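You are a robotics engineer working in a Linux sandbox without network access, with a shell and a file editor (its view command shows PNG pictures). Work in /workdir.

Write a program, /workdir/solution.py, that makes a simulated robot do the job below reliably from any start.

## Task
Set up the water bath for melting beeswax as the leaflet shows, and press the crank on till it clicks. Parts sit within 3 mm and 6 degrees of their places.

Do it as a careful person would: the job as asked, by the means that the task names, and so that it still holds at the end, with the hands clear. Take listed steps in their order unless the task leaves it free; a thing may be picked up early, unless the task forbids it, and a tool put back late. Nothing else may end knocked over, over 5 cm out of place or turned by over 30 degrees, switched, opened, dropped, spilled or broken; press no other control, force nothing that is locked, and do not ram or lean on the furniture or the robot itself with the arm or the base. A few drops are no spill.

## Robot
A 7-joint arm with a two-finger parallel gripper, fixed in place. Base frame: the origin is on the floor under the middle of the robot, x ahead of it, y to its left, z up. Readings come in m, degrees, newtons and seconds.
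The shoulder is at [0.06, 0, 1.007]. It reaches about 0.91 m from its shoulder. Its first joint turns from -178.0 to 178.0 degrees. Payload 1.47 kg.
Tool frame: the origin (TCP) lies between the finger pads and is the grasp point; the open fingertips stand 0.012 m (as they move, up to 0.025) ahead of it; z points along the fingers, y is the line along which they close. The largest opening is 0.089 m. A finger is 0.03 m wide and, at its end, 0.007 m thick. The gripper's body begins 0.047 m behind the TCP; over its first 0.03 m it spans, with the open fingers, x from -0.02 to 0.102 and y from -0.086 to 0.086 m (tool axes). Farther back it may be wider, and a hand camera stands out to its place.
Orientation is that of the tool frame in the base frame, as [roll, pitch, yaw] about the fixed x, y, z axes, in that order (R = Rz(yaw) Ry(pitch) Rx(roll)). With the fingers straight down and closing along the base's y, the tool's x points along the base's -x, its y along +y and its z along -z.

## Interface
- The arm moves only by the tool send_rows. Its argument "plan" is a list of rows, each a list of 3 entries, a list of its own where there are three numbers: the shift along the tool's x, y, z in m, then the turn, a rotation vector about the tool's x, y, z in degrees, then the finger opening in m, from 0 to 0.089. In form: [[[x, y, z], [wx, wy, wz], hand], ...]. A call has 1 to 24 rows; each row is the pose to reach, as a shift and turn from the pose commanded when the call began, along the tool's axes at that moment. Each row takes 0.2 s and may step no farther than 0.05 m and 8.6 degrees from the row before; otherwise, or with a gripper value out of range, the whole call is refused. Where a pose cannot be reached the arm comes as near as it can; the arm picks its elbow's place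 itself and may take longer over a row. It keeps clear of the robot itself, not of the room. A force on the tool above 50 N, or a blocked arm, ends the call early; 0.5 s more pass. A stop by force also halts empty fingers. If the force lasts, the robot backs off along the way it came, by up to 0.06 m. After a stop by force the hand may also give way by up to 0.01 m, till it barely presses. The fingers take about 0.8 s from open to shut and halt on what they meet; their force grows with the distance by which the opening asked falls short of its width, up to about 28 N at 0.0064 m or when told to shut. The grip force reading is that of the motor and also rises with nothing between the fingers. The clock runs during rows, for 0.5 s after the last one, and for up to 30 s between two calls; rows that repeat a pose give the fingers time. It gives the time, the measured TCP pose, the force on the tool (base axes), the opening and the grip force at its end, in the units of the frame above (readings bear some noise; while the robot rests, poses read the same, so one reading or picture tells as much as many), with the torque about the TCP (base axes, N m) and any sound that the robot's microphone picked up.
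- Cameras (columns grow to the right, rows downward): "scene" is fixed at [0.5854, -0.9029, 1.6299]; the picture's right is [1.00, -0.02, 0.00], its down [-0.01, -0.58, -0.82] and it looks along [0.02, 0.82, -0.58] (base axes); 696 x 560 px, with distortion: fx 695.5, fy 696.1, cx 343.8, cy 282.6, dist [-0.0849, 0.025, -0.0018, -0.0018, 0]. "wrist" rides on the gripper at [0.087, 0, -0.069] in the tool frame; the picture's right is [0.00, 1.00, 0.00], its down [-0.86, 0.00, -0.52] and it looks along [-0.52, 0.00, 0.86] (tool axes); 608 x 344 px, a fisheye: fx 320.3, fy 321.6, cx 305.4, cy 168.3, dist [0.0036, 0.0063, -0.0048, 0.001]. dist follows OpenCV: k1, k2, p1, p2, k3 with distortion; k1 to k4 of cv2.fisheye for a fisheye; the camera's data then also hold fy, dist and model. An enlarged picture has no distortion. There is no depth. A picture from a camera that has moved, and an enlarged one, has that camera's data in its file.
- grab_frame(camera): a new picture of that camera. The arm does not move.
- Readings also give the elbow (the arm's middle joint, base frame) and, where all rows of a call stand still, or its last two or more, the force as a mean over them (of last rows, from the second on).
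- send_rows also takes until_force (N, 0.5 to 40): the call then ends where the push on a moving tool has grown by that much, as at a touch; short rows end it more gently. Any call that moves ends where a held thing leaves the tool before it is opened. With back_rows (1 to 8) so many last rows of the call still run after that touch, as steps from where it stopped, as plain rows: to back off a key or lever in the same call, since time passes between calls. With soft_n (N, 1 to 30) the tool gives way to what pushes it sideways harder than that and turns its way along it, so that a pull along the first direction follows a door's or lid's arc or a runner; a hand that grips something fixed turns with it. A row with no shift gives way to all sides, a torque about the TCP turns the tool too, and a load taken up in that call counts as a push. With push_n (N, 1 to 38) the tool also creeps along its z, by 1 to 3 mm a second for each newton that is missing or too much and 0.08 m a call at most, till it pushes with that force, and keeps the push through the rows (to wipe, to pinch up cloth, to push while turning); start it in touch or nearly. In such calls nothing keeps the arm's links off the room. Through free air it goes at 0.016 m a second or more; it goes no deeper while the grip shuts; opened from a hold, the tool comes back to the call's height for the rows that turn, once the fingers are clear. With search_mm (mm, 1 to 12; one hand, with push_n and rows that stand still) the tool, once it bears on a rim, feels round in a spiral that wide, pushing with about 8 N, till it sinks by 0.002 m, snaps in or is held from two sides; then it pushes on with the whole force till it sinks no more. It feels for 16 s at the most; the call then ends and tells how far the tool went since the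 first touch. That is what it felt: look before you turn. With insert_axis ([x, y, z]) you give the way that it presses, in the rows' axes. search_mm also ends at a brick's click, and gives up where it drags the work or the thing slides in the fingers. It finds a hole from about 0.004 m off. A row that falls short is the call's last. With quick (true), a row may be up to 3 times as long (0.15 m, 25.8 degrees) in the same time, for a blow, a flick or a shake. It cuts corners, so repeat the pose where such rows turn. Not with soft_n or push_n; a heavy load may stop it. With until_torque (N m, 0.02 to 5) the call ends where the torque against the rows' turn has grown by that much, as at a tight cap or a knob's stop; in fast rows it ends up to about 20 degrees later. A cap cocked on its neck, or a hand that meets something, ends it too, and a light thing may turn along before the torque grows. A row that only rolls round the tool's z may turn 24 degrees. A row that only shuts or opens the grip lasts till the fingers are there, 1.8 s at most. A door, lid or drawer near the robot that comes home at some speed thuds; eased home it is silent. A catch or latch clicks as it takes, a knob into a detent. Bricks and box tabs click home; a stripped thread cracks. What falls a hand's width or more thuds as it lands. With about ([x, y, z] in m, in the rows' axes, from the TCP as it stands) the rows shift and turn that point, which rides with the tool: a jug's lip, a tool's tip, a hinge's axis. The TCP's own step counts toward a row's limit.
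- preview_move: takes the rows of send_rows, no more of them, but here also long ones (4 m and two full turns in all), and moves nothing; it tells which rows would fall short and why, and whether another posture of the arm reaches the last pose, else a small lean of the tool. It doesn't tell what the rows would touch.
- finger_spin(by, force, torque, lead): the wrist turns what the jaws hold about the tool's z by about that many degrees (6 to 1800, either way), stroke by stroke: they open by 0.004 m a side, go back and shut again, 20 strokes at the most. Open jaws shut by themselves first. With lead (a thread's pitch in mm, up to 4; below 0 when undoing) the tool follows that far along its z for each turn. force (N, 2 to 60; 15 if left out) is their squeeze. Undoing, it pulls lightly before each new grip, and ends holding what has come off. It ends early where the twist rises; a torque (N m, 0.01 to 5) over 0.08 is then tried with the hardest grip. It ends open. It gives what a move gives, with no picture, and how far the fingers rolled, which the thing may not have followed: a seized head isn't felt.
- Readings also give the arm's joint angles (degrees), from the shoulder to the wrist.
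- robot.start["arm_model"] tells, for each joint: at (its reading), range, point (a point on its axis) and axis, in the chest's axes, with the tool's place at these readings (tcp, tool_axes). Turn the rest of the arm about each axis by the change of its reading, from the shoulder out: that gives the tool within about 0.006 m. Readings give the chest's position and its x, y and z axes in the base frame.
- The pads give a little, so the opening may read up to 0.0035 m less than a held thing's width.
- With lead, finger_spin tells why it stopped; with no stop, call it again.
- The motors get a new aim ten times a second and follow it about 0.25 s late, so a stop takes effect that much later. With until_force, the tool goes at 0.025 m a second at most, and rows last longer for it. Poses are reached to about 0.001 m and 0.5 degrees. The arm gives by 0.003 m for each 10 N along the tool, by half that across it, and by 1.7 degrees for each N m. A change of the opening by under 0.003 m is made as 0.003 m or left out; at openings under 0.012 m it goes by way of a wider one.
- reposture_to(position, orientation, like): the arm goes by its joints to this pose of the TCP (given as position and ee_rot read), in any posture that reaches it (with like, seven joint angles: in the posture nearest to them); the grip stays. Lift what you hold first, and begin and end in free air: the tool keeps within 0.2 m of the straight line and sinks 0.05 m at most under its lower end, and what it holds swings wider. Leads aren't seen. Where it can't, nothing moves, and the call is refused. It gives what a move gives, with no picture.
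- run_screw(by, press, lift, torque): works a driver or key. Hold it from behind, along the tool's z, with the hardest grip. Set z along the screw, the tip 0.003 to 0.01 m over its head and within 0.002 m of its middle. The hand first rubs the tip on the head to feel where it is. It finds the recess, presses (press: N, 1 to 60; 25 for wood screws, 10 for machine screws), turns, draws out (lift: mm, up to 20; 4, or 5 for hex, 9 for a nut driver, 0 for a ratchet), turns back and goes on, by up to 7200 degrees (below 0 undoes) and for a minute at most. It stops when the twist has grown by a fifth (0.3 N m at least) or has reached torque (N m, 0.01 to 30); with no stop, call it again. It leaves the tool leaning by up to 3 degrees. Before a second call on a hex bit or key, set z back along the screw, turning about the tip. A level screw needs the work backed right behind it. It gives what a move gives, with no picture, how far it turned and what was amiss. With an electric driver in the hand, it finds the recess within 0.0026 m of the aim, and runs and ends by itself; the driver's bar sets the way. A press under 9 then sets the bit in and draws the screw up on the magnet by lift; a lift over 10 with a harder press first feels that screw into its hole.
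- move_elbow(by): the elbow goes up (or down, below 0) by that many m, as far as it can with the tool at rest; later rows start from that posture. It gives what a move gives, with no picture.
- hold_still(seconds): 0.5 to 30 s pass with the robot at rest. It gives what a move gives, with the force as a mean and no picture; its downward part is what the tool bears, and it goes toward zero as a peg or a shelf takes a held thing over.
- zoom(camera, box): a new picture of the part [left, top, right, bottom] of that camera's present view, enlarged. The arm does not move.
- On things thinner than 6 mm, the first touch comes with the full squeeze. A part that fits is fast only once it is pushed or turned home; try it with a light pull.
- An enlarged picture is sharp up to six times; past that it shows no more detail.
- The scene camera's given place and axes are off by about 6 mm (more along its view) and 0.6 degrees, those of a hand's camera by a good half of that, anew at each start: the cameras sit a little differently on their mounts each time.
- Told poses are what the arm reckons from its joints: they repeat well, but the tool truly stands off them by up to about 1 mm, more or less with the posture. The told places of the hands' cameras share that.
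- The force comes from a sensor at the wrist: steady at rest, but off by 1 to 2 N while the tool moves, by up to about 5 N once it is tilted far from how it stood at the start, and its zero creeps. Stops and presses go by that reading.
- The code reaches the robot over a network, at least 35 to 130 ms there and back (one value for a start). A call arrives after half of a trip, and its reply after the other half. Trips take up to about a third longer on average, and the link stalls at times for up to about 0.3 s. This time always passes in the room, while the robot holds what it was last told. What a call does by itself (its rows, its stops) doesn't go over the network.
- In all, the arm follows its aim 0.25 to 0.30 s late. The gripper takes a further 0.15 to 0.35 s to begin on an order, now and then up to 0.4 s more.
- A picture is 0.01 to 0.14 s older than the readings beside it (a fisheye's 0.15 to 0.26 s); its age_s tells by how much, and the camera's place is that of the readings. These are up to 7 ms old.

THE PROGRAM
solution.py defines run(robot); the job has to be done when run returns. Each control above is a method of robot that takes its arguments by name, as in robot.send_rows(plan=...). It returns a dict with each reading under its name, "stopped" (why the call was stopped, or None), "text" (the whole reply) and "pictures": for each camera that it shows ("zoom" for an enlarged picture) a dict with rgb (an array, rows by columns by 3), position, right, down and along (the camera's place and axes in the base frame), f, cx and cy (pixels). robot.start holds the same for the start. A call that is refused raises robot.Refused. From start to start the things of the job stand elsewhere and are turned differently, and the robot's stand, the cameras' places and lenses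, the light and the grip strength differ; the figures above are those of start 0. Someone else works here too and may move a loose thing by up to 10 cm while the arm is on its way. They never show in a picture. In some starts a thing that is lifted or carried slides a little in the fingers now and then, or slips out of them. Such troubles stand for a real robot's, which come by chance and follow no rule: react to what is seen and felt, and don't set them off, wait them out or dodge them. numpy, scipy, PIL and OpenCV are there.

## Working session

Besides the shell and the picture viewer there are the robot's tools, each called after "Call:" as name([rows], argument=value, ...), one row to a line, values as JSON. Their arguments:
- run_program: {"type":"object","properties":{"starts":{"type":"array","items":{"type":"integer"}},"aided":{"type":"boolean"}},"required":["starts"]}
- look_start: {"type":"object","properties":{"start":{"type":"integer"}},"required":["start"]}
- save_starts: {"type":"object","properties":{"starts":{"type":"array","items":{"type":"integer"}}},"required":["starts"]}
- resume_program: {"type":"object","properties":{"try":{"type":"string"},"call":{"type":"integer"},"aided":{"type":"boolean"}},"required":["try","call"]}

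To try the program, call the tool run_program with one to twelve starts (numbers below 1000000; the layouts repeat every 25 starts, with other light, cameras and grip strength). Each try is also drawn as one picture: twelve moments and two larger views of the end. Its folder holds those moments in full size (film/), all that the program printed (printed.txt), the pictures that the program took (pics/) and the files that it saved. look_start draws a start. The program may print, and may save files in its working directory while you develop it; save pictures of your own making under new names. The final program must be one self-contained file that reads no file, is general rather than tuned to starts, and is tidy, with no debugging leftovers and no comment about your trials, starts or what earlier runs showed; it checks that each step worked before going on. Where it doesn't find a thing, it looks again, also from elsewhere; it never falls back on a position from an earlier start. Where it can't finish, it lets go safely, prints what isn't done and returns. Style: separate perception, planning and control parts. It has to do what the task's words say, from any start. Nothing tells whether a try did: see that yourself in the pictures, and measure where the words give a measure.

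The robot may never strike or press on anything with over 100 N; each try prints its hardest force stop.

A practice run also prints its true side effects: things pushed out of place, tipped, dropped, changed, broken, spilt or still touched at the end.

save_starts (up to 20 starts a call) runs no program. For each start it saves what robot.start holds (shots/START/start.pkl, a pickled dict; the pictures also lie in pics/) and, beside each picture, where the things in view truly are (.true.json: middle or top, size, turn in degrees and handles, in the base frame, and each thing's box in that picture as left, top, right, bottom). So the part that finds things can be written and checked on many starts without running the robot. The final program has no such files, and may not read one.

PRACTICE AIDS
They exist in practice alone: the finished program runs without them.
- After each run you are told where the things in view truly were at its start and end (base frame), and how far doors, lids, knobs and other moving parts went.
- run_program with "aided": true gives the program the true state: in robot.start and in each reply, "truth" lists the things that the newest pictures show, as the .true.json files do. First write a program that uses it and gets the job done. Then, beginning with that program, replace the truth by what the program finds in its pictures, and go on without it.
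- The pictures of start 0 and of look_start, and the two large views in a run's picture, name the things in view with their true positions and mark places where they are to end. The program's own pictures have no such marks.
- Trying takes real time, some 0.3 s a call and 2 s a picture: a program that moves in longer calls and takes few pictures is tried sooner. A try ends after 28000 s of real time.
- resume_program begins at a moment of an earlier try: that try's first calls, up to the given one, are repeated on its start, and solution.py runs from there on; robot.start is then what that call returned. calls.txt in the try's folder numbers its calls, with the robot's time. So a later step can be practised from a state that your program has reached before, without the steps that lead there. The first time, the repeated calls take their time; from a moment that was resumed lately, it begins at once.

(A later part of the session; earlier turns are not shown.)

```bash
cd /workdir && cat src/d_fit.py; cat dev/logger.py; cat dev/rec.py; cat dev/t24.py; cat dev/t25.py
```

```text
# ======================================================================
# Perception: pictures, and fitting shapes to their edges
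# ======================================================================

DIRECTIONS = 8
EDGE_NOISE = 0.0004
FINE_BLURS = (0.001, 0.0007, 0.0005, 0.0004, 0.0003)
NO_LINKS = np.zeros((0, 3))


class Body:
    """A shape at a pose: in the base frame or, while it is held, in the tool frame."""

    def __init__(self, name, shape, pose, held=False):
        self.name, self.shape, self.pose, self.held = name, shape, pose, held

    def placed(self, tool):
        return tool @ self.pose if self.held else self.pose

    def moved(self, pose, held=False):
        return Body(self.name, self.shape, pose, held)

    @property
    def centre(self):
        return carry(self.pose, self.shape.centre)


def hand_body(opening):
    return Body("hand", hand_shape(round(opening, 4)), np.eye(4), held=True)


CAMERA_BODY = Body("camera", CAMERA_SHAPE, np.eye(4), held=True)


def camera_pose(picture):
    axes = np.c_[picture["right"], picture["down"], picture["along"]]
    return frame(Rotation.from_matrix(axes).as_matrix(), picture["position"])


class Camera:
    """A camera's lens, how far it truly sits from its told place (error) and how the board's colour looks to it."""

    def __init__(self, name, picture, mount_doubt, view_doubt):
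        self.name, self.mount_doubt, self.view_doubt = name, mount_doubt, view_doubt
        self.error, self.beige = np.zeros(6), None
        self.fisheye = picture.get("model") == "fisheye"
        self.focus = np.array([picture["f"], picture.get("fy", picture["f"])])
        self.middle = np.array([picture["cx"], picture["cy"]])
        self.dist = picture.get("dist", [0.0] * 5)
        self.size = np.array(picture["rgb"].shape[1::-1])

    def pixels(self, points):
        """Where points in the camera's axes appear in its plain, distorted picture."""
        flat = points[:, :2] / np.maximum(points[:, 2:], 1e-3)
        r, k = np.maximum(np.linalg.norm(flat, axis=1, keepdims=True), 1e-9), self.dist
        if self.fisheye:
            angle = np.arctan(r)
            scale = angle * np.polyval([k[3], k[2], k[1], k[0], 1], angle ** 2) / r
        else:
            scale = np.polyval([k[1], k[0], 1], np.minimum(r, 1.0) ** 2)
        return flat * scale * self.focus + self.middle


class View:
    """An undistorted picture with the camera's pose and the hand's state."""

    COLOUR_AXES = np.array([[1 / 3, 1 / 3, 1 / 3], [0.9, -0.9, 0.0], [0.35, 0.35, -0.7]], np.float32)

    def __init__(self, picture, camera, tool, opening, links):
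        self.rgb, self.camera, self.opening, self.links = picture["rgb"], camera, opening, links
        self.focus, self.middle = picture["f"], np.array([picture["cx"], picture["cy"]])
        self.told, self.size = camera_pose(picture), np.array(self.rgb.shape[1::-1])
        if camera.name == "wrist":
            self.told[:3, 3] = carry(tool, WRIST_CAMERA[:3, 3])
            tool = self.told @ inverse(WRIST_CAMERA)
        self.tool, self.slip = tool, np.zeros(6)
        self.hand = [hand_body(opening)] + [CAMERA_BODY] * (camera.name != "wrist")
        self._levels, self._oriented = {}, None

    @property
    def pose(self):
        return twisted(twisted(self.told, self.camera.error), self.slip)

    def project(self, points):
        """Pixels and depths of points in the base frame."""
        local = carry(inverse(self.pose), points)
        depth = np.maximum(local[..., 2], 1e-3)
        return local[..., :2] / depth[..., None] * self.focus + self.middle, depth

    def inside(self, pixels, margin=2):
        return ((pixels > margin) & (pixels < self.size - 1 - margin)).all(-1)

    def level(self, halvings):
        """Log brightness and two colour channels, halved in size so often, and their grain."""
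        if halvings not in self._levels:
            if halvings:
                image = cv2.pyrDown(self.level(halvings - 1)[0])
            else:
                image = cv2.GaussianBlur(self.rgb.astype(np.float32), (0, 0), 0.7)
                image = np.log(image + 25.0) @ self.COLOUR_AXES.T
            self._levels[halvings] = image, float(np.median(np.linalg.norm(np.diff(image[::4], axis=1), axis=2)))
        return self._levels[halvings]

    def oriented_edges(self):
        """For each of the directions, how strong (0 to 255) an edge runs that way through each pixel."""
        if self._oriented is None:
            image, grain = self.level(0)
            image = cv2.GaussianBlur(image, (0, 0), 0.8)
            dx, dy = (cv2.Sobel(image, cv2.CV_32F, *order, scale=0.25) for order in ((1, 0), (0, 1)))
            cosine, sine = (dy * dy - dx * dx).sum(2), -2 * (dx * dy).sum(2)
            slope = np.sqrt(np.hypot(cosine, sine))
            sharp = (slope - cv2.blur(slope, (9, 9))).clip(0, None)
            strength = 255 * sharp ** 2 / (sharp ** 2 + (0.8 * grain + 0.008) ** 2)
            angle, steps = np.arctan2(sine, cosine), np.arange(DIRECTIONS, dtype=np.float32)[:, None, None]
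            likeness = np.cos(angle - steps * np.float32(2 * np.pi / DIRECTIONS)).clip(0, None)
            self._oriented = (strength * likeness ** 2).astype(np.uint8)
        return self._oriented


def sample(image, pixels):
    """The image's values at an array of pixel positions."""
    grid = pixels.reshape(len(pixels), -1, 2).astype(np.float32)
    values = cv2.remap(image, grid, None, cv2.INTER_LINEAR, borderMode=cv2.BORDER_REPLICATE)
    return values.reshape(pixels.shape[:-1] + image.shape[2:])


def hidden_by(bodies, links, tool, eye, points, own=None):
    """Which points the bodies or the arm's links hide from the eye; the hand gets a safety rim."""
    rays, links = unit(points - eye), links - eye
    nearest = np.minimum(rays @ links.T, np.linalg.norm(points - eye, axis=1)[:, None]).clip(0, None)
    hidden = ((links ** 2).sum(1) - 2 * nearest * (rays @ links.T) + nearest ** 2 < LINK_SHADOW ** 2).any(1)
    for body in bodies:
        back = inverse(body.placed(tool))
        shrink = 0.0002 if body is own else -0.001 if body.name in ("hand", "camera") else 0.0005
        hidden[~hidden] = body.shape.hides(carry(back, points[~hidden]), carry(back, eye), shrink)
    return hidden


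class Trace:
    """A body's visible contour points in one view, and the picture's edges across each of them."""

    STEPS = 24

    def __init__(self, view, body, others, reach):
        self.view, self.body = view, body
        pose, eye = body.placed(view.tool), view.pose[:3, 3]
        rows = body.shape.contours(carry(inverse(pose), eye))
        points, along = carry(pose, rows[:, :3]), rows[:, 3:6] @ pose[:3, :3].T
        pixels, depth = view.project(points)
        tangent = (view.project(points + along * 1e-4)[0] - pixels) * (depth / view.focus / 1e-4)[:, None]
        keep = view.inside(pixels, 4) & (np.linalg.norm(tangent, axis=1) > 0.25)
        keep[keep] = ~hidden_by([body] + others, view.links, view.tool, eye, points[keep], body)
        self.rows, self.points, self.pixels = rows[keep], points[keep], pixels[keep]
        self.weight = rows[keep, 6] * np.minimum(1.0, np.linalg.norm(tangent[keep], axis=1) + 0.2)
        self.count = int(keep.sum())
        if not self.count:
            return
        tangent = unit(tangent[keep])
        self.normal = np.c_[-tangent[:, 1], tangent[:, 0]]
        slant = ((self.pixels - view.middle) * self.normal).sum(1) / view.focus
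        self.gradient = np.c_[self.normal, -slant] @ view.pose[:3, :3].T
        self._read_edges(tangent, depth[keep] / view.focus, reach)

    def _read_edges(self, tangent, grain_size, reach):
        """Fills offsets (m across the contour) and strengths (0 to 1) of the edges within reach."""
        pixel = float(np.median(grain_size))
        halvings = int(max(0, np.ceil(np.log2(reach / pixel / self.STEPS))))
        image, grain = self.view.level(halvings)
        scale = 2 ** halvings
        half = int(np.clip(np.ceil(reach / pixel / scale), 4, self.STEPS)) + 3
        across = np.arange(-half, half + 1)
        taps = np.linspace(-1, 1, 5) * np.clip(0.0009 / pixel / scale, 1.0, 5.0)
        grid = (self.pixels[:, None, None] / scale + across[:, None, None] * self.normal[:, None, None]
                + taps[:, None] * tangent[:, None, None])
        profile = sample(image, grid).mean(2)
        slope = np.linalg.norm(profile[:, 2:] - profile[:, :-2], axis=2)
        padded = np.pad(slope, ((0, 0), (2, 2)), mode="edge")
        before, here, after = slope[:, :-2], slope[:, 1:-1], slope[:, 2:]
        sharp = here - 0.7 * np.minimum(padded[:, :-6], padded[:, 6:])
        strength = sharp ** 2 / (sharp ** 2 + (2.0 * grain + 0.015) ** 2)
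        self.strength = np.where((here > before) & (here >= after) & (sharp > 0), strength, 0.0)
        bend = np.maximum(2 * here - before - after, 1e-9)
        self.step = (grain_size * scale)[:, None]
        self.offsets = (across[2:-2] + np.clip(0.5 * (after - before) / bend, -0.5, 0.5)) * self.step

    def rates(self, pose):
        """How each offset changes as the contour is twisted in the axes of the given frame."""
        lever = np.cross(self.points - pose[:3, 3], self.gradient)
        return np.c_[self.gradient @ pose[:3, :3], lever @ pose[:3, :3]]

    def body_rates(self, pivot):
        """The same for a frame that is given as the body's pose is."""
        return self.rates(self.view.tool @ pivot if self.body.held else pivot)

    def support(self, shift, blur):
        """Each edge's strength, faded with its distance from the shifted contour."""
        blur = np.maximum(blur, 0.8 * self.step)
        return self.strength * np.exp(-0.5 * ((self.offsets - shift) / blur) ** 2)

    def match(self, blur):
        """The offset of the best edge for each point, and the trust in it."""
        support = self.support(0.0, blur)
        best = support.argmax(1)[:, None]
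        return (np.take_along_axis(self.offsets, best, 1)[:, 0],
                np.take_along_axis(support, best, 1)[:, 0] * self.weight)

    def accumulate(self, normal, right, rates, blur):
        """Adds the matched edges to the normal equations of a least-squares problem."""
        offset, trust = self.match(blur)
        weighted = rates.T * trust / (EDGE_NOISE ** 2 + 4 * self.step[:, 0] ** 2)
        return normal + weighted @ rates, right + weighted @ offset

    def ratings(self, shifts, blur):
        """The summed support for each of many sets of shifts."""
        grid = np.arange(-self.STEPS - 1, self.STEPS + 2)
        table = np.stack([self.support(k * self.step, blur).max(1) for k in grid], 1) * self.weight[:, None]
        table[:, [0, -1]] = 0
        index = np.rint(shifts / self.step[:, 0]).astype(int).clip(grid[0], grid[-1]) - grid[0]
        return table[np.arange(self.count), index].sum(1)


def traces_of(body, views, scene, reach):
    traces = []
    for view in views:
        others = [other for other in [*scene, *view.hand] if other.name != body.name]
        traces.append(Trace(view, body, others, reach))
    return [trace for trace in traces if trace.count]


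def doubt(shift, tilt, spin=None, lift=None):
    """Standard deviations of a twist: shift and lift in m, tilt and spin (about z) in degrees."""
    spin, lift = tilt if spin is None else spin, shift if lift is None else lift
    return np.r_[shift, shift, lift, np.radians([tilt, tilt, spin])]


def pivot_of(body):
    """The frame in which a body's doubt is given: at its middle or, if it is held, between the pads."""
    return frame(origin=0.012 * Z if body.held else body.centre)


def twist_body(body, pivot, twist):
    body.pose = twisted(pivot, twist) @ inverse(pivot) @ body.pose


def hunt(bodies, views, scene, spread, rounds=2):
    """Random search for the pose at which the contours find most edges.

    The bodies move as one, within the spread of the first."""
    random = np.random.default_rng(0)
    for _ in range(rounds):
        pivot = pivot_of(bodies[0])
        reach = 2.2 * max(spread[:3].max(), 0.7 * spread[3:].max() * bodies[0].shape.radius, 0.0007)
        traces = [trace for body in bodies for trace in traces_of(body, views, scene + bodies, reach)]
        if not traces:
            return
        rates = [trace.body_rates(pivot) for trace in traces]
        seeds = np.zeros((1, 6))
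        for width, count in ((1.0, 2500), (0.3, 1000), (0.1, 500)):
            twists = seeds[random.integers(len(seeds), size=count)] + random.normal(size=(count, 6)) * spread * width
            twists[:len(seeds)] = seeds
            blur = reach * (0.02 + 0.07 * width)
            rating = sum(trace.ratings(twists @ rate.T, blur) for trace, rate in zip(traces, rates))
            rating *= np.exp(-0.01 * ((twists / spread) ** 2).sum(1))
            seeds = twists[np.argsort(-rating)[:10]]
        for body in bodies:
            twist_body(body, pivot, seeds[0])
        spread = spread * 0.4


def settle(body, views, scene, spread):
    """Least-squares polish of a pose; returns its agreement."""
    done = np.zeros(6)
    for blur in FINE_BLURS:
        pivot = pivot_of(body)
        normal, right = np.diag(spread ** -2.0), -done / spread ** 2
        for trace in traces_of(body, views, scene, 3 * blur):
            normal, right = trace.accumulate(normal, right, trace.body_rates(pivot), blur)
        twist = np.linalg.solve(normal, right)
        twist_body(body, pivot, twist)
        done += twist
    return agreement(body, views, scene)


def agreement(body, views, scene, blur=0.0005):
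    """The share of a body's visible contours that lies on edges of the pictures."""
    traces = traces_of(body, views, scene, 3 * blur)
    return sum(trace.match(blur)[1].sum() for trace in traces) / (sum(t.weight.sum() for t in traces) + 5.0)


def share_in_sight(body, view, scene):
    """How much of a body's contours the view shows, of those that face it."""
    facing = body.shape.facing_contours(carry(inverse(body.placed(view.tool)), view.pose[:3, 3]))
    return sum(trace.count for trace in traces_of(body, [view], scene, 0.001)) / max(len(facing), 1)


def adjust(free, known, views, scene, cameras, blurs):
    """Joint least squares for the free bodies (pairs of body and spread), the cameras' mounts and each view's slip."""
    bodies = [body for body, _ in free]
    column = {id(item): slice(6 * i, 6 * i + 6) for i, item in enumerate(bodies + cameras + views)}
    sigma = np.concatenate([spread for _, spread in free] + [camera.mount_doubt for camera in cameras]
                           + [view.camera.view_doubt for view in views])
    done = np.concatenate([np.zeros(6 * len(free))] + [c.error for c in cameras] + [view.slip for view in views])
    for blur in blurs:
        normal, right = np.diag(sigma ** -2.0), -done / sigma ** 2
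        for body in bodies + known:
            for trace in traces_of(body, views, scene, 3 * blur):
                rates, view = np.zeros((trace.count, len(sigma))), trace.view
                if body in bodies:
                    rates[:, column[id(body)]] = trace.body_rates(pivot_of(body))
                if not (body.held and view.camera.name == "wrist"):
                    rates[:, column[id(view)]] = -trace.rates(view.pose)
                if view.camera in cameras:
                    rates[:, column[id(view.camera)]] = -trace.rates(view.pose)
                normal, right = trace.accumulate(normal, right, rates, blur)
        change = np.linalg.solve(normal, right)
        done = done + change
        for body in bodies:
            twist_body(body, pivot_of(body), change[column[id(body)]])
        for camera in cameras:
            camera.error = done[column[id(camera)]]
        for view in views:
            view.slip = done[column[id(view)]]
import pickle, time, traceback
_LOG=open('log.txt','w'); _N=[0]; _REC=[]; _JOB=[None]; _TRUTH={}
_NAMES={'warmer stand':'stand','unlit tea light':'tealight','oblong water pan':'pan','red pan cover':'cover','melting beaker':'beaker','stirring paddle':'paddle','beaker lid':'lid','dial thermometer':'thermometer','stirring crank':'crank','thermometer holder':'holder'}
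def _log(*a): print(*a,file=_LOG,flush=True)
def _r(x,n=1): return np.round(np.asarray(x,float),n).tolist()
class _Spy:
    def __init__(s,robot): s._robot=robot; s.start=robot.start; s.Refused=robot.Refused
    def __getattr__(s,name):
        f=getattr(s._robot,name)
        def g(**k):
            _N[0]+=1
            r=f(**k)
            if r.get('truth'):
                t=r['truth']; t=t['things'] if isinstance(t,dict) else t
                _TRUTH.update({_NAMES.get(x['name']):x for x in t})
            if name not in('zoom','preview_move'):
                extra=[l for l in r['text'].split('\n') if l.split(':')[0] not in('t','position','ee_rot','ft_force','moment','gripper_width','gripper_force','joint angles','elbow','chest position','chest axes','mean force',"joints allow a turn about the tool's z of")]
                if name!='hold_still' or extra: _log(f"  #{_N[0]} {name[:4]} t{r['t']:.0f} n{len(k.get('plan',[]))}",{a:b for a,b in k.items() if a not in('plan','position','orientation','like')} or '',_r(np.array(r['position'])*1000),'F',_r(r['ft_force']),'w',_r(r['gripper_width']*1000),'q',[int(q) for q in r['joint angles']],'|'.join(extra).replace('the force on the tool changed by as much as was asked; the commanded pose now lies on the row\'s line, as far along as the tool got','TOUCH')[:300])
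            return r
        return g
def _state(w): return dict(bodies={n:(b.pose.copy(),b.held) for n,b in w.bodies.items()},table=w.table,installed=list(w.installed))
def _viewrec(v): return dict({k:x for k,x in v.__dict__.items() if k not in('rgb','hand','_levels','_oriented','camera')},camera=v.camera.name,error=v.camera.error.copy(),beige=v.camera.beige)
def _patch(cls,name,after=None,before=None):
    f=getattr(cls,name)
    def g(s,*a,**k):
        t0=time.process_time(); c=before(s,*a,**k) if before else None
        r=f(s,*a,**k)
        if after: after(s,r,c,time.process_time()-t0,*a,**k)
        return r
    setattr(cls,name,g)
def _look(s,r,c,dt,*a,**k):
    if r is not None: r.call=_N[0]
_patch(Eyes,'look',_look)
def _err(b,tool):
    if b.name not in _TRUTH: return ''
    return 'vs truth '+str(_r((carry(b.placed(tool),b.shape.centre)-_TRUTH[b.name]['centre'])*1000))+f" tilt {tilt(b.placed(tool)):.1f}/{_TRUTH[b.name]['tilt']}"+(f" yaw {heading(b.placed(tool)[:3,0]):.1f}/{[v for k,v in _TRUTH[b.name].items() if 'turn' in k or 'yaw' in k]}" if b.name in('paddle','crank') else '')
def _delta(old,new): return f"d{_r((new[:3,3]-old[:3,3])*1000)} r{_r(np.degrees(rotation_vector(new[:3,:3]@old[:3,:3].T)))}"
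def _track(s,r,c,dt,name,views):
    _REC.append(dict(kind='track',name=name,before=c,after=_state(s),views=[_viewrec(v) for v in views],ok=r))
    _log(f"[{len(_REC)-1}] track {name}{'(held)' if s[name].held else ''} {r}",_delta(c['bodies'][name][0],s[name].pose),'agree',[_r(agreement(s[name],[v],s.others(name)),2) for v in views],_err(s[name],views[0].tool),f'{dt:.1f}s')
_patch(World,'track',_track,lambda s,*a,**k:_state(s))
def _match(s,r,c,dt,names,views):
    _REC.append(dict(kind='match',name=s.load.name,names=list(names),before=c,after=_state(s),views=[_viewrec(v) for v in views]))
    _log(f"[{len(_REC)-1}] match",*[n+' '+_delta(c['bodies'][n][0],s[n].pose)+' '+str([_r(agreement(s[n],[v],s.others(n)),2) for v in views]) for n in [s.load.name,*names]],'slip',[_r(v.slip[:3]*1000) for v in views])
_patch(World,'match_load',_match,lambda s,*a,**k:_state(s))
def _find(s,r,c,dt,name,views,*a,**k):
    _REC.append(dict(kind='find',name=name,args=(a,k),before=c,views=[_viewrec(v) for v in views],ok=r is not None))
    if r is None or a or k.get('thorough'): _log(f"[{len(_REC)-1}] find {name}",len(views),None if r is None else (_r(r.centre*1000),_r(tilt(r.pose)),_r(agreement(r,views,s.others(name)),2)),f'{dt:.1f}s')
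_patch(World,'find',_find,lambda s,*a,**k:_state(s))
def _moved(s,r,c,dt,name,views):
    if r:
        _REC.append(dict(kind='moved',name=name,before=_state(s),views=[_viewrec(v) for v in views])); _log(f"[{len(_REC)-1}] seems moved {name}")
_patch(World,'seems_moved',_moved)
def _transfer(s,r,c,dt,name):
    r,direct=r if isinstance(name,str) else (r,'turn %.0f'%name)
    _REC.append(dict(kind='plan',name=name,before=_state(s.world),views=[],plan=r and (r.pose,tuple(r.hold),*r[2:])))
    _log(f"[{len(_REC)-1}] plan {name} direct={direct}",None if r is None else f"lean {lean_of(r.pose@r.grip):.0f}/{lean_of(r.goal@r.grip):.0f} w{r.width*1000:.0f} cost {r.cost:.1f} grip {_r(r.grip[:3,3]*1000)}",f'{dt:.1f}s')
_patch(Planner,'next_move',_transfer); _patch(Planner,'crank_turn',_transfer)
def _wayout(s,r,c,dt,b):
    if r: _log(f"way out {b.name} direct=False lean {lean_of(r.pose@r.grip):.0f}/{lean_of(r.goal@r.grip):.0f} w{r.width*1000:.0f} cost {r.cost:.1f} {dt:.0f}s")
_patch(Planner,'way_out',_wayout)
def _lower(s,r,c,dt,*a,**k): _log('lowered to',_r(r*1000))
_patch(Handler,'lower',_lower)
def _send(s,r,c,dt,poses,**k):
    if r and not k.get('quiet'): _log('      lag',_r((s.tool[:3,3]-poses[-1][:3,3])*1000),_r(pose_gap(s.tool,poses[-1])[1],2))
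_patch(Arm,'send',_send)
def _rest(s,r,c,dt,*a): _log('      rest',_r((s.tool[:3,3]-c[:3,3])*1000),_r(pose_gap(s.tool,c)[1],2),'F',_r(s.reading['ft_force']))
_patch(Arm,'rest',_rest,lambda s,*a:s.aim.copy())
def _installed(s,r,c,dt,step,name):
    if name=='stand': return
    w=s.world; _log(f"== {step.__name__} {name} done at call {_N[0]}; misfit",_r(np.array(w.misfit(name))*[1000,1]),'true paddle',[v for k,v in _TRUTH.get('paddle',{}).items() if 'turn' in k or 'yaw' in k],'off axis',_r((w[name].pose-w['stand'].pose)[:2,3]*1000))
    e=s.observer.eyes
    _REC.append(dict(kind='done',name=name,call=_N[0],before=_state(w),views=[],cams={c.name:(c.error,c.beige) for c in(e.wrist,e.scene)}))
_patch(Job,'persist',_installed)
_patch(Observer,'inspect_bath',lambda s,r,c,dt:_log('inspect',r,{n:_r(np.array(s.world.misfit(n))*[1000,1]) for n in SEATS}))
_patch(Job,'__init__',lambda s,*a:_JOB.__setitem__(0,s))
def _trouble(s,*a): Exception.__init__(s,*a); _log('!! Trouble',*a)
Trouble.__init__=_trouble
_run=run
def run(robot):
    t0=time.time()
    try: _run(_Spy(robot))
    except Exception: _log(traceback.format_exc()); print(traceback.format_exc()[-300:])
    finally:
        if 'stand' in _TRUTH: _log('TRUE offsets',{n:_r((np.array(_TRUTH[n]['centre'])-_TRUTH['stand']['centre'])*1000,0) for n in SEATS if n in _TRUTH})
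        _log('real %.0f cpu %.0f calls %d'%(time.time()-t0,time.process_time(),_N[0]))
        pickle.dump(dict(rec=_REC,start=robot.start),open('rec.pkl','wb'))
exec(open('/workdir/dev/lib.py').read())
import types
class Run:
    def __init__(s,d):
        s.d='/workdir/runs/'+d; D=pickle.load(open(s.d+'/rec.pkl','rb')); s.rec=D['rec']; s.start=st=D['start']
        s.eyes=types.SimpleNamespace(wrist=Camera('wrist',st['pictures']['wrist'],doubt(0.004,0.4),doubt(0.0003,0.03)),scene=Camera('scene',st['pictures']['scene'],doubt(0.008,0.7),doubt(0.001,0.01)))
        s.kin=Kinematics(st)
        calls=[int(l.split()[0]) for l in open(s.d+'/calls.txt') if l.strip().endswith('zoom')]; s.files=dict(zip(calls,sorted(glob.glob(s.d+'/pics/*_zoom.png'),key=lambda f:int(f.split('/')[-1].split('_')[0]))))
    def rgb(s,call): return np.ascontiguousarray(cv2.imread(s.files[call])[...,::-1])
    def views(s,i):
        out=[]
        for e in s.rec[i]['views']:
            v=View.__new__(View); v.__dict__.update({k:x for k,x in e.items() if k not in('error','beige')}); v.camera=getattr(s.eyes,e['camera']); v.camera.error=e['error']; v.camera.beige=e['beige']
            v.rgb=s.rgb(e['call']); v._levels={}; v._oriented=None; v.hand=[hand_body(v.opening)]+[CAMERA_BODY]*(e['camera']!='wrist'); out.append(v)
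        return out
    def world(s,i,key='before'):
        st=s.rec[i].get(key) or s.rec[i]['before']; w=World(); w.table=st['table']; w.installed=list(st['installed'])
        for n,(p,h) in st['bodies'].items():
            if n in SHAPES: w.add(Body(n,SHAPES[n],p.copy(),h))
        return w
    def ims(s,i,key='after',names=None):
        w=s.world(i,key); n=s.rec[i]['name']
        names=names or [n]+list(s.rec[i].get('names',[]))
        return [overlay(v,[w[k] for k in names if k in w.bodies],list(w.bodies.values())) for v in s.views(i)]
if __name__=='__main__':
    ims=[]
    for a in sys.argv[1:]:
        d,ii=a.split(':'); R=Run(d)
        for i in ii.split(','): ims+=R.ims(int(i))
    mont(ims,min(4,len(ims)),'/workdir/pics/a.png',400 if len(ims)>2 else 600)
import sys
ARGS=sys.argv[1:]
exec(open('/workdir/dev/rec.py').read().split("if __name__")[0])
import re
for f in sorted(sum([glob.glob(f'/workdir/runs/{a}_*/rec.pkl') for a in ARGS],[])):
    d=f.split('/')[-2]; R=Run(d); rows=[]
    for l in open(R.d+'/log.txt'):
        m=re.match(r'\s+#(\d+) (\w+) .* q (\[[^\]]*\])',l)
        if m: rows.append((int(m[1]),m[2],eval(m[3])))
    q=np.radians([R.start['joint angles']]+[r[2] for r in rows]); _,ax,p=R.kin.forward(q)
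    B=inverse(R.world(-1)['board'].pose); L=carry(B,R.kin.links(q).reshape(-1,3)).reshape(len(q),-1,3)
    el=p[:,3]-R.kin.shoulder; out=unit((p[:,4]-R.kin.shoulder)*[1,1,0]); side=np.cross(out,el)[:,2]
    x=L[:,:,0].min(1); k=x[1:].argmin()+1
    print(d,'shoulder x %.2f start %.2f min %.2f'%(carry(B,R.kin.shoulder)[0],x[0],x[k]),rows[k-1][:2],rows[k-1][2][:4],'side %.2f..%.2f'%(side[1:].min(),side[1:].max()),'n>0.1:',(abs(side)>0.1).sum(),'moves',sum(r[1]=='move' for r in rows))
import sys
ARGS=sys.argv[1:]
exec(open('/workdir/dev/rec.py').read().split("if __name__")[0])
import re
stat=collections.defaultdict(list)
for f in sorted(sum([glob.glob(f'/workdir/runs/{a}_*/rec.pkl') for a in ARGS],[])):
    d=f.split('/')[-2]; R=Run(d)
    for l in open(R.d+'/log.txt'):
        m=re.match(r'\[(\d+)\] track (\w+)\(held\) True .* agree (\[[^\]]*\])',l)
        if not m: continue
        i=int(m[1]); n=m[2]; ag=eval(m[3]); r=R.rec[i]; c=SHAPES[n].centre
        a,b=carry(r['before']['bodies'][n][0],c),carry(r['after']['bodies'][n][0],c)
        ray=unit(a-WRIST_CAMERA[:3,3]); along=(b-a)@ray; across=np.linalg.norm(b-a-along*ray)
        single=len(ag)<2 or ag[1]<0.35
        stat[n,single].append(along*1000)
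        if abs(along)>0.0015: print(d,i,n,ag,'along %.1f across %.1f'%(along*1000,across*1000))
for k in sorted(stat): print(k,len(stat[k]),'mean %.2f sd %.2f'%(np.mean(stat[k]),np.std(stat[k])))
```

```bash
cd /workdir && grep -n "blocked\|leant" runs/025_start124/log.txt | cut -c1-420; echo; grep -E "^\s+#|find|Trouble|==" runs/025_start124/log.txt | cut -c1-150 | sed -n 1,75p; python3 dev/t24.py 025
```

```text
441:  #371 send t588 n12  [419.6, -157.4, 999.5] F [0.8, 0.4, -0.6] w 88.7 q [-81, -44, 57, 136, 18, 59, 48] the upper arm leant on something, up to 17 N|stops so far: 1|stopped in row 12: the arm was blocked (upper arm on something outside); the commanded pose is now the measured one
442:!! Trouble the arm stopped on its way (stopped in row 12: the arm was blocked (upper arm on something outside); the commanded pose is now the measured one)
443:  #372 hold t590 n0 {'seconds': 1.5} [419.8, -156.6, 999.9] F [1.0, 0.4, -0.4] w 88.7 q [-81, -44, 57, 136, 18, 59, 48] the upper arm leant on something, up to 15 N|stops so far: 1
445:  #373 move t592 n0 {'by': 0.3} [419.3, -156.7, 1000.8] F [0.8, 0.4, -0.3] w 88.7 q [-47, -25, 32, 136, -11, 57, 72] out of reach, approached as far as the arm can: row 1|the upper arm leant on something, up to 15 N|stops so far: 1
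613:  #539 send t903 n12  [419.2, -158.1, 1000.8] F [1.1, 0.1, -0.3] w 88.7 q [-78, -43, 55, 137, 16, 58, 49] the upper arm leant on something, up to 24 N|stops so far: 2|stopped in row 12: the arm was blocked (upper arm on something outside); the commanded pose is now the measured one
614:!! Trouble the arm stopped on its way (stopped in row 12: the arm was blocked (upper arm on something outside); the commanded pose is now the measured one)

  #2 repo t6 n0  [376.4, -276.2, 1099.9] F [-0.1, -0.3, -0.1] w 88.7 q [-36, -11, -4, 107, 0, 84, 0] 
  #3 send t9 n13  [426.3, -554.3, 982.8] F [1.1, 0.8, -0.1] w 88.7 q [-40, 22, -11, 96, -35, 42, 84] 
  #9 send t14 n13  [481.1, -629.5, 982.3] F [1.2, 0.0, -0.4] w 88.7 q [-85, 45, 38, 70, -1, 42, -31] 
  #10 move t16 n0 {'by': 0.3} [482.2, -629.8, 982.5] F [0.9, 0.3, -0.4] w 88.7 q [-80, 43, 30, 70, 6, 42, -35] out of reach, approached as far as the 
  #13 move t18 n0 {'by': 0.3} [481.8, -629.9, 982.6] F [1.0, 0.2, -0.8] w 88.7 q [-72, 41, 16, 69, 19, 44, -41] out of reach, approached as far as the
  #14 send t21 n11  [488.9, -391.7, 989.8] F [0.4, -0.4, 0.0] w 88.7 q [-80, 9, 32, 111, 28, 44, -99] 
  #15 move t22 n0 {'by': 0.3} [489.0, -391.9, 989.5] F [0.6, -0.5, -0.1] w 88.7 q [-80, 9, 32, 111, 28, 44, -99] out of reach, approached as far as th
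  #20 move t24 n0 {'by': 0.3} [488.9, -391.9, 989.6] F [0.5, -0.6, 0.0] w 88.7 q [-80, 9, 32, 111, 28, 44, -99] out of reach, approached as far as the
  #21 send t28 n14  [390.6, -426.4, 1006.9] F [-0.1, -0.2, -0.2] w 88.7 q [-74, 5, 20, 107, 7, 58, -6] 
  #24 send t32 n12  [438.6, -109.4, 1000.4] F [0.4, 0.1, 0.1] w 88.7 q [-72, -35, 59, 131, 5, 63, 69] 
  #25 move t34 n0 {'by': 0.3} [438.5, -109.4, 1000.5] F [0.2, 0.4, -0.3] w 88.7 q [-47, -21, 39, 131, -13, 64, 85] out of reach, approached as far as 
  #29 move t36 n0 {'by': 0.3} [438.5, -109.5, 1000.4] F [0.4, 0.4, -0.2] w 88.7 q [-31, -17, 26, 130, -19, 66, 90] out of reach, approached as far as 
  #30 send t39 n11  [502.5, -189.2, 990.0] F [0.4, -0.3, -0.5] w 88.7 q [-5, -16, -19, 141, 11, 25, -2] 
[9] find thermometer 10 None 8.1s
  #34 send t74 n17  [357.3, -658.5, 1001.8] F [0.9, 0.2, 0.0] w 88.7 q [-51, 46, -37, 56, 47, 74, -55] 
  #35 move t75 n0 {'by': 0.3} [356.6, -658.9, 1001.8] F [0.7, -0.4, -0.1] w 88.7 q [-56, 44, -28, 56, 40, 71, -53] out of reach, approached as far as 
  #41 move t78 n0 {'by': 0.3} [356.8, -658.7, 1002.1] F [0.7, -0.3, -0.2] w 88.7 q [-62, 42, -15, 57, 31, 69, -50] out of reach, approached as far as 
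  #42 send t81 n8  [505.3, -589.3, 985.2] F [1.1, 0.5, -0.6] w 88.7 q [-31, 34, -27, 84, 27, 31, 3] 
  #43 move t82 n0 {'by': 0.3} [505.2, -589.5, 985.4] F [0.8, 0.2, -0.5] w 88.7 q [-43, 31, -12, 85, 12, 29, 11] out of reach, approached as far as the
  #48 send t86 n8  [539.8, -401.9, 1006.4] F [0.4, -0.1, 0.0] w 88.7 q [-17, 23, -25, 84, 3, 63, 70] 
  #49 move t86 n0 {'by': 0.3} [539.8, -402.1, 1006.2] F [0.3, 0.0, -0.1] w 88.7 q [-17, 23, -25, 84, 3, 63, 70] out of reach, approached as far as the
  #54 move t89 n0 {'by': 0.3} [539.8, -402.1, 1006.2] F [0.3, 0.0, -0.1] w 88.7 q [-17, 23, -25, 84, 3, 63, 70] out of reach, approached as far as the
  #55 send t92 n11  [378.1, -308.6, 985.6] F [0.9, 0.3, -0.5] w 88.7 q [-16, -24, -22, 146, -48, 34, 44] 
  #56 move t93 n0 {'by': 0.3} [378.2, -308.8, 985.7] F [0.9, 0.3, -0.3] w 88.7 q [-16, -24, -22, 146, -48, 34, 44] out of reach, approached as far as 
  #60 move t96 n0 {'by': 0.3} [378.2, -308.7, 985.7] F [0.9, 0.3, -0.4] w 88.7 q [-16, -24, -22, 146, -48, 34, 44] out of reach, approached as far as 
  #61 send t99 n16  [389.6, -231.7, 1003.0] F [-0.1, -0.9, -0.1] w 88.7 q [41, -48, -69, 122, -22, 74, -65] 
  #62 move t101 n0 {'by': 0.3} [389.6, -231.6, 1002.7] F [0.0, -0.6, -0.3] w 88.7 q [-4, -13, -39, 123, 15, 72, -97] out of reach, approached as far a
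  #66 move t104 n0 {'by': 0.3} [389.5, -231.9, 1002.9] F [-0.1, -0.6, -0.3] w 88.7 q [-4, -13, -39, 123, 15, 72, -97] out of reach, approached as far 
  #67 send t106 n11  [482.1, -132.0, 983.2] F [0.9, -0.1, -0.6] w 88.7 q [-27, -26, 12, 155, 7, 13, -13] 
  #70 send t112 n19  [429.0, -688.7, 986.1] F [1.1, 0.4, 0.1] w 88.7 q [-53, 41, -11, 69, 5, 35, -15] 
  #73 send t118 n20  [394.2, -66.1, 998.6] F [0.4, -0.4, -0.5] w 88.7 q [-22, -44, 6, 155, 17, 49, 6] 
[10] find thermometer 21 None 56.1s
  #79 send t155 n12  [401.4, -316.2, 832.9] F [-0.1, -0.3, 0.1] w 49.9 q [-41, 10, -1, 128, 0, 41, 18] 
  #83 send t157 n1  [400.9, -316.1, 817.8] F [0.2, -0.3, -0.1] w 49.9 q [-41, 12, -1, 128, 0, 39, 18] 
  #84 send t159 n7 {'until_force': 3.5} [401.1, -316.3, 795.0] F [0.1, -0.7, 0.1] w 49.9 q [-41, 15, -1, 129, 1, 35, 18] 
  #85 send t161 n7 {'until_force': 3.5} [401.2, -316.4, 783.2] F [0.1, -0.5, -0.1] w 49.9 q [-41, 16, -1, 129, 1, 33, 18] 
  #86 send t163 n2  [401.2, -316.2, 783.3] F [0.2, -0.2, 0.3] w 37.2 q [-41, 16, -1, 129, 1, 33, 18] 
  #87 send t165 n5  [401.4, -316.0, 808.2] F [0.4, -0.3, -0.6] w 37.2 q [-40, 13, -2, 129, 0, 37, 18] 
  #91 send t170 n11  [580.4, -391.7, 819.3] F [0.5, -0.6, -0.5] w 37.2 q [-39, 44, 3, 77, -2, 58, 8] 
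  #95 send t173 n2 {'until_force': 3.5} [580.2, -391.4, 810.0] F [0.2, -0.6, -0.2] w 37.2 q [-38, 45, 3, 76, -2, 58, 9] 
  #96 send t175 n5 {'until_force': 3.5} [580.5, -391.4, 798.5] F [-0.1, -0.6, 0.1] w 37.2 q [-38, 46, 2, 77, -2, 56, 9] 
  #97 send t177 n9 {'until_force': 3.5} [580.8, -391.7, 790.4] F [0.1, -0.5, 0.0] w 37.2 q [-38, 47, 2, 77, -2, 55, 9] 
  #98 send t179 n6 {'until_force': 3.5} [581.0, -391.8, 790.4] F [0.2, -0.2, 0.9] w 37.2 q [-38, 47, 2, 77, -2, 56, 9] stopped in row 5: TOUCH
  #99 send t180 n2  [581.0, -391.8, 790.4] F [0.2, -0.3, 0.1] w 45.9 q [-38, 47, 2, 77, -2, 55, 9] 
  #100 send t182 n8  [581.0, -391.8, 840.5] F [0.2, -0.6, 0.2] w 45.9 q [-38, 43, 2, 75, -2, 61, 8] 
== install tealight done at call 103; misfit [1.4, 0.6] true paddle [] off axis [0.7, -1.1]
  #110 send t218 n8  [554.8, -219.6, 852.5] F [0.1, -0.5, -0.1] w 15.2 q [-31, 17, 7, 117, -4, 38, 8] 
  #114 send t220 n2  [556.7, -221.5, 837.3] F [0.4, -0.7, 0.2] w 15.2 q [-30, 19, 7, 117, -5, 36, 8] 
  #115 send t222 n7 {'until_force': 3.5} [559.1, -223.0, 814.7] F [0.6, -0.1, -0.3] w 15.2 q [-30, 22, 6, 117, -5, 33, 8] 
  #116 send t224 n7 {'until_force': 3.5} [560.6, -223.6, 802.3] F [0.4, -0.2, -0.4] w 15.2 q [-30, 23, 6, 117, -5, 31, 9] 
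  #117 send t226 n2  [560.3, -223.6, 802.2] F [0.9, -0.4, -0.4] w 2.8 q [-30, 23, 6, 117, -6, 31, 9] 
  #118 send t228 n5  [560.7, -223.6, 827.9] F [0.1, -0.5, -2.4] w 2.8 q [-30, 20, 6, 116, -5, 35, 8] 
  #122 send t233 n10  [591.7, -436.5, 882.1] F [0.4, -0.5, -2.3] w 2.8 q [-49, 47, 13, 63, -3, 66, -54] 
  #126 send t236 n1 {'until_force': 3.5} [591.2, -436.4, 872.2] F [0.3, -0.6, -2.6] w 2.8 q [-49, 47, 13, 65, -4, 64, -54] 
  #127 send t238 n5 {'until_force': 3.5} [591.8, -436.8, 861.5] F [0.3, -0.5, -2.3] w 2.8 q [-49, 47, 13, 66, -4, 62, -55] 
  #128 send t240 n9 {'until_force': 3.5} [592.1, -436.4, 852.6] F [0.4, -0.5, -2.3] w 2.8 q [-49, 48, 13, 67, -4, 61, -55] 
  #129 send t243 n11 {'until_force': 3.5} [591.7, -436.7, 848.3] F [0.1, -0.3, -1.4] w 2.8 q [-49, 48, 13, 67, -4, 61, -55] stopped in row 10: TOUCH
  #130 send t244 n2  [590.8, -436.5, 848.1] F [0.4, -0.4, 0.0] w 13.9 q [-49, 48, 13, 67, -4, 60, -55] 
  #131 send t246 n8  [584.8, -438.3, 897.6] F [0.2, -0.4, -0.1] w 13.9 q [-49, 45, 13, 65, -3, 66, -55] 
== install pan done at call 134; misfit [1.1, 0.6] true paddle [] off axis [-0.5, -0.1]
  #138 send t262 n14  [519.3, -586.8, 840.2] F [1.0, 0.3, 0.0] w 40.0 q [-55, 52, 11, 66, -31, 48, -121] 
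  #142 send t264 n2  [519.3, -592.7, 824.7] F [0.7, 0.1, 0.1] w 40.0 q [-55, 55, 10, 64, -32, 47, -121] 
  #143 send t266 n7 {'until_force': 3.5} [519.6, -601.4, 803.3] F [0.7, 0.1, 0.0] w 40.0 q [-55, 58, 10, 61, -32, 46, -122] 
  #144 send t269 n7 {'until_force': 3.5} [519.8, -606.1, 792.5] F [1.0, 0.4, 0.0] w 40.0 q [-55, 60, 10, 59, -32, 46, -122] 
  #145 send t270 n2  [519.8, -606.1, 792.6] F [1.0, 0.4, -0.1] w 27.9 q [-55, 60, 10, 59, -32, 46, -122] 
  #146 send t272 n5  [520.0, -606.0, 818.0] F [1.3, 0.1, -1.2] w 27.9 q [-55, 58, 10, 59, -31, 48, -123] 
  #150 send t279 n21  [556.1, -158.4, 817.6] F [0.3, -0.3, -1.5] w 27.9 q [-20, 36, 6, 88, -9, 76, -10] 
  #154 send t282 n2 {'until_force': 3.5} [556.1, -158.4, 807.1] F [-0.2, -0.2, -1.8] w 27.9 q [-20, 37, 6, 89, -9, 75, -10] 
  #155 send t284 n5 {'until_force': 3.5} [556.1, -158.3, 796.0] F [0.1, 0.0, -1.2] w 27.9 q [-20, 38, 6, 89, -10, 74, -9] 
  #156 send t285 n9 {'until_force': 3.5} [556.2, -159.4, 793.0] F [0.3, -0.6, 0.4] w 27.9 q [-20, 39, 6, 89, -10, 73, -9] stopped in row 6: TOUCH
  #157 send t287 n2  [556.2, -158.6, 792.8] F [0.1, -0.2, 0.0] w 36.3 q [-20, 39, 6, 89, -10, 73, -9] 
  #158 send t289 n8  [575.3, -158.6, 838.7] F [0.4, -0.5, -0.2] w 36.3 q [-19, 39, 6, 81, -9, 81, -10] 
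  #165 send t294 n7  [549.0, -158.7, 841.3] F [0.4, -0.2, -0.5] w 40.3 q [-28, 14, 9, 123, 0, 35, -19] 
  #169 send t297 n2  [552.3, -157.9, 826.2] F [0.8, -0.4, 0.1] w 40.3 q [-27, 16, 9, 123, 0, 33, -18] 
  #170 send t299 n7 {'until_force': 3.5} [555.9, -157.4, 802.8] F [0.6, -0.3, -0.1] w 40.3 q [-27, 19, 8, 123, -1, 30, -18] 
025_start106 shoulder x -0.31 start -0.28 min -0.39 (23, 'send') [-8, -5, 58, 117] side -0.12..0.10 n>0.1: 2 moves 16
025_start113 shoulder x -0.27 start -0.25 min -0.44 (25, 'send') [-15, -34, 65, 127] side -0.11..0.15 n>0.1: 3 moves 19
025_start114 shoulder x -0.41 start -0.41 min -0.56 (21, 'send') [-65, -35, 52, 135] side -0.12..0.15 n>0.1: 3 moves 17
025_start115 shoulder x -0.25 start -0.24 min -0.40 (30, 'send') [-3, -21, 57, 119] side -0.10..0.10 n>0.1: 2 moves 12
025_start117 shoulder x -0.32 start -0.48 min -0.45 (25, 'send') [-17, -30, 61, 129] side -0.05..0.13 n>0.1: 1 moves 16
025_start118 shoulder x -0.27 start -0.23 min -0.42 (26, 'send') [-2, -33, 56, 132] side -0.08..0.14 n>0.1: 2 moves 14
025_start119 shoulder x -0.36 start -0.35 min -0.46 (25, 'send') [-92, -22, 84, 115] side -0.10..0.10 n>0.1: 0 moves 14
025_start120 shoulder x -0.33 start -0.33 min -0.41 (23, 'send') [40, -20, 50, 128] side -0.06..0.08 n>0.1: 0 moves 17
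025_start121 shoulder x 0.08 start -0.07 min -0.51 (222, 'send') [50, 59, 14, 53] side -0.06..0.10 n>0.1: 1 moves 13
025_start122 shoulder x -0.22 start -0.26 min -0.46 (257, 'send') [80, 58, -23, 68] side -0.06..0.10 n>0.1: 0 moves 17
025_start123 shoulder x -0.18 start -0.15 min -0.39 (26, 'send') [-24, -26, 82, 115] side -0.03..0.11 n>0.1: 2 moves 14
025_start124 shoulder x -0.41 start -0.40 min -0.60 (371, 'send') [-81, -44, 57, 136] side -0.20..0.19 n>0.1: 11 moves 63
```

```bash
cd /workdir && cat src/a_geometry.py | sed -n 1,170p; cat dev/lib.py | head -60
```

```text
"""Sets up the water bath of the leaflet.

In the leaflet's order: the stand stays where it is; then come the tea light, the
pan, the cover, the beaker, the paddle, the lid, the crank and the thermometer.

The file has five parts: geometry, the shapes of the things, perception, planning
and control. Lengths are in metres, except that shapes are drawn in millimetres.
"""
import collections
import contextlib
import copy
import functools
import itertools

import cv2
import numpy as np
from scipy.spatial import ConvexHull
from scipy.spatial.transform import Rotation, Slerp

# ======================================================================
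# Geometry
# ======================================================================

MM = 0.001
X, Y, Z = np.eye(3)


def unit(v):
    v = np.asarray(v, float)
    return v / np.maximum(np.linalg.norm(v, axis=-1, keepdims=True), 1e-12)


def rotation(vector):
    return Rotation.from_rotvec(vector).as_matrix()


def rotation_vector(matrix):
    return Rotation.from_matrix(matrix).as_rotvec()


def about(axis, degrees):
    return rotation(np.radians(degrees) * np.asarray(axis, float))


def frame(turn=np.eye(3), origin=(0.0, 0.0, 0.0)):
    pose = np.eye(4)
    pose[:3, :3], pose[:3, 3] = turn, origin
    return pose


def frames(turns, origins):
    """A stack of poses; either argument may be one for all."""
    poses = np.tile(np.eye(4), np.broadcast_shapes(np.shape(turns)[:-2], np.shape(origins)[:-1]) + (1, 1))
    poses[:, :3, :3], poses[:, :3, 3] = turns, origins
    return poses


def inverse(pose):
    return frame(pose[:3, :3].T, -pose[:3, :3].T @ pose[:3, 3])


def spun(pose, degrees):
    """The pose turned about its own z; several angles give a stack."""
    degrees = np.asarray(degrees, float)
    return pose @ (frames(about(Z, degrees[:, None]), np.zeros(3)) if degrees.ndim else frame(about(Z, degrees)))


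def backed(tool, distance):
    """The tool drawn back along its fingers."""
    return tool @ frame(origin=-distance * Z)


def tilt(pose):
    """Degrees between a pose's z and the vertical."""
    return np.degrees(np.arccos(np.clip(pose[..., 2, 2], -1, 1)))


def carry(pose, points):
    """Points of a frame in its parent's axes; a stack of poses gives a stack of point sets."""
    moved = np.asarray(points) @ np.swapaxes(pose[..., :3, :3], -1, -2)
    return moved + (pose[:3, 3] if pose.ndim == 2 else pose[:, None, :3, 3])


def shifted(pose, shift):
    """The pose (or stack of poses) moved along the base's axes."""
    moved = pose.copy()
    moved[..., :3, 3] += shift
    return moved


def twisted(pose, twist):
    """The pose shifted by twist[:3] and turned by twist[3:], both in its own axes."""
    return pose @ frame(rotation(twist[3:]), twist[:3])


def angle_between(a, b):
    return float(np.degrees(np.arccos(np.clip(unit(a) @ unit(b), -1, 1))))


def turn_onto(a, b):
    """The shortest rotation that takes direction a to direction b."""
    return about(unit(np.cross(a, b)), angle_between(a, b))


def levelled(pose):
    """The pose stood upright, facing the same way."""
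    return frame(about(Z, heading(pose[:3, 0])), pose[:3, 3])


def unspun(pose, like):
    """The pose turned about its own z to come as near as it can to another."""
    return frame(turn_onto(like[:3, 2], pose[:3, 2]) @ like[:3, :3], pose[:3, 3])


def pose_gap(a, b):
    """Distance and angle (degrees) between two poses."""
    return (float(np.linalg.norm(a[:3, 3] - b[:3, 3])),
            float(np.degrees(np.linalg.norm(rotation_vector(a[:3, :3].T @ b[:3, :3])))))


def between(a, b, share):
    """The pose that share of the way from a to b."""
    turn = rotation_vector(a[:3, :3].T @ b[:3, :3])
    return frame(a[:3, :3] @ rotation(turn * share), a[:3, 3] + (b[:3, 3] - a[:3, 3]) * share)


def straight_path(a, b, step=0.02, degrees=6.0):
    """Evenly spaced poses from a (left out) to b."""
    distance, angle = pose_gap(a, b)
    count = int(max(1, np.ceil(distance / step), np.ceil(angle / degrees)))
    return np.array([between(a, b, share) for share in np.arange(1, count + 1) / count])


def step_lengths(path, step, degrees):
    """The path's steps, counted in the given distance or angle, whichever makes more."""
    turns = rotation_vector(np.swapaxes(path[:-1, :3, :3], 1, 2) @ path[1:, :3, :3])
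    return np.maximum(np.linalg.norm(np.diff(path[:, :3, 3], axis=0), axis=1) / step,
                      np.degrees(np.linalg.norm(turns, axis=1)) / degrees)


def paced(path, step, degrees):
    """Poses along the path (its start left out) that are no farther apart than given, with a gentle start and end."""
    progress = np.r_[0, np.cumsum(step_lengths(path, step, degrees) + 1e-6)]
    count = int(np.ceil(progress[-1])) + (2 if progress[-1] > 2 else 0)
    pace = np.minimum(3, np.minimum(np.arange(count), np.arange(count)[::-1]) + 1)
    marks = np.minimum(np.cumsum(pace) / pace.sum(), 1) * progress[-1]
    turns = Slerp(progress, Rotation.from_matrix(path[:, :3, :3]))(marks).as_matrix()
    return frames(turns, np.transpose([np.interp(marks, progress, axis) for axis in path[:, :3, 3].T]))


def ramp(value, low, high):
    return np.clip((value - low) / (high - low), 0, 1)


def wrap(degrees, period=360.0):
    return (degrees + period / 2) % period - period / 2


def heading(direction):
    return float(np.degrees(np.arctan2(direction[1], direction[0])))


import sys,pickle,glob,time
src=''.join(open(f).read() for f in sorted(glob.glob('/workdir/src/*.py')))
open('/tmp/_all.py','w').write(src)
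exec(compile(src,'/tmp/_all.py','exec'))
np.set_printoptions(precision=4,suppress=True,linewidth=160)
def overlay(view,bodies,scene,zoom=1.0,gamma=0.7,reach=0.0015):
    im=(255*(view.rgb/255.)**gamma).astype(np.uint8)
    im=cv2.resize(im,None,fx=zoom,fy=zoom,interpolation=cv2.INTER_CUBIC if zoom>1 else cv2.INTER_AREA)
    for b in bodies:
        for t in traces_of(b,[view],scene,reach):
            o,tr=t.match(0.0005)
            for p,w in zip(t.pixels,tr/t.weight):
                cv2.circle(im,tuple(np.rint(((p+0.5)*zoom-0.5)*8).astype(int)),9,(0,255,0) if w>0.4 else (255,0,255),-1,cv2.LINE_AA,3)
    return im
def mont(ims,cols,path,size=None):
    if size: ims=[cv2.resize(i,None,fx=size/max(i.shape[:2]),fy=size/max(i.shape[:2]),interpolation=cv2.INTER_AREA) for i in ims]
    h=max(i.shape[0] for i in ims); w=max(i.shape[1] for i in ims)
    rows=-(-len(ims)//cols); M=np.zeros((rows*h,cols*w,3),np.uint8)
    for k,i in enumerate(ims): M[(k//cols)*h:(k//cols)*h+i.shape[0],(k%cols)*w:(k%cols)*w+i.shape[1]]=i
    cv2.imwrite(path,M[...,::-1])
NAMES={'warmer stand':'stand','unlit tea light':'tealight','oblong water pan':'pan','red pan cover':'cover','melting beaker':'beaker','stirring paddle':'paddle','beaker lid':'lid','dial thermometer':'thermometer','stirring crank':'crank','holder':'holder','thermometer holder':'holder','beige prep board':'board','water bath leaflet':'leaflet'}
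```

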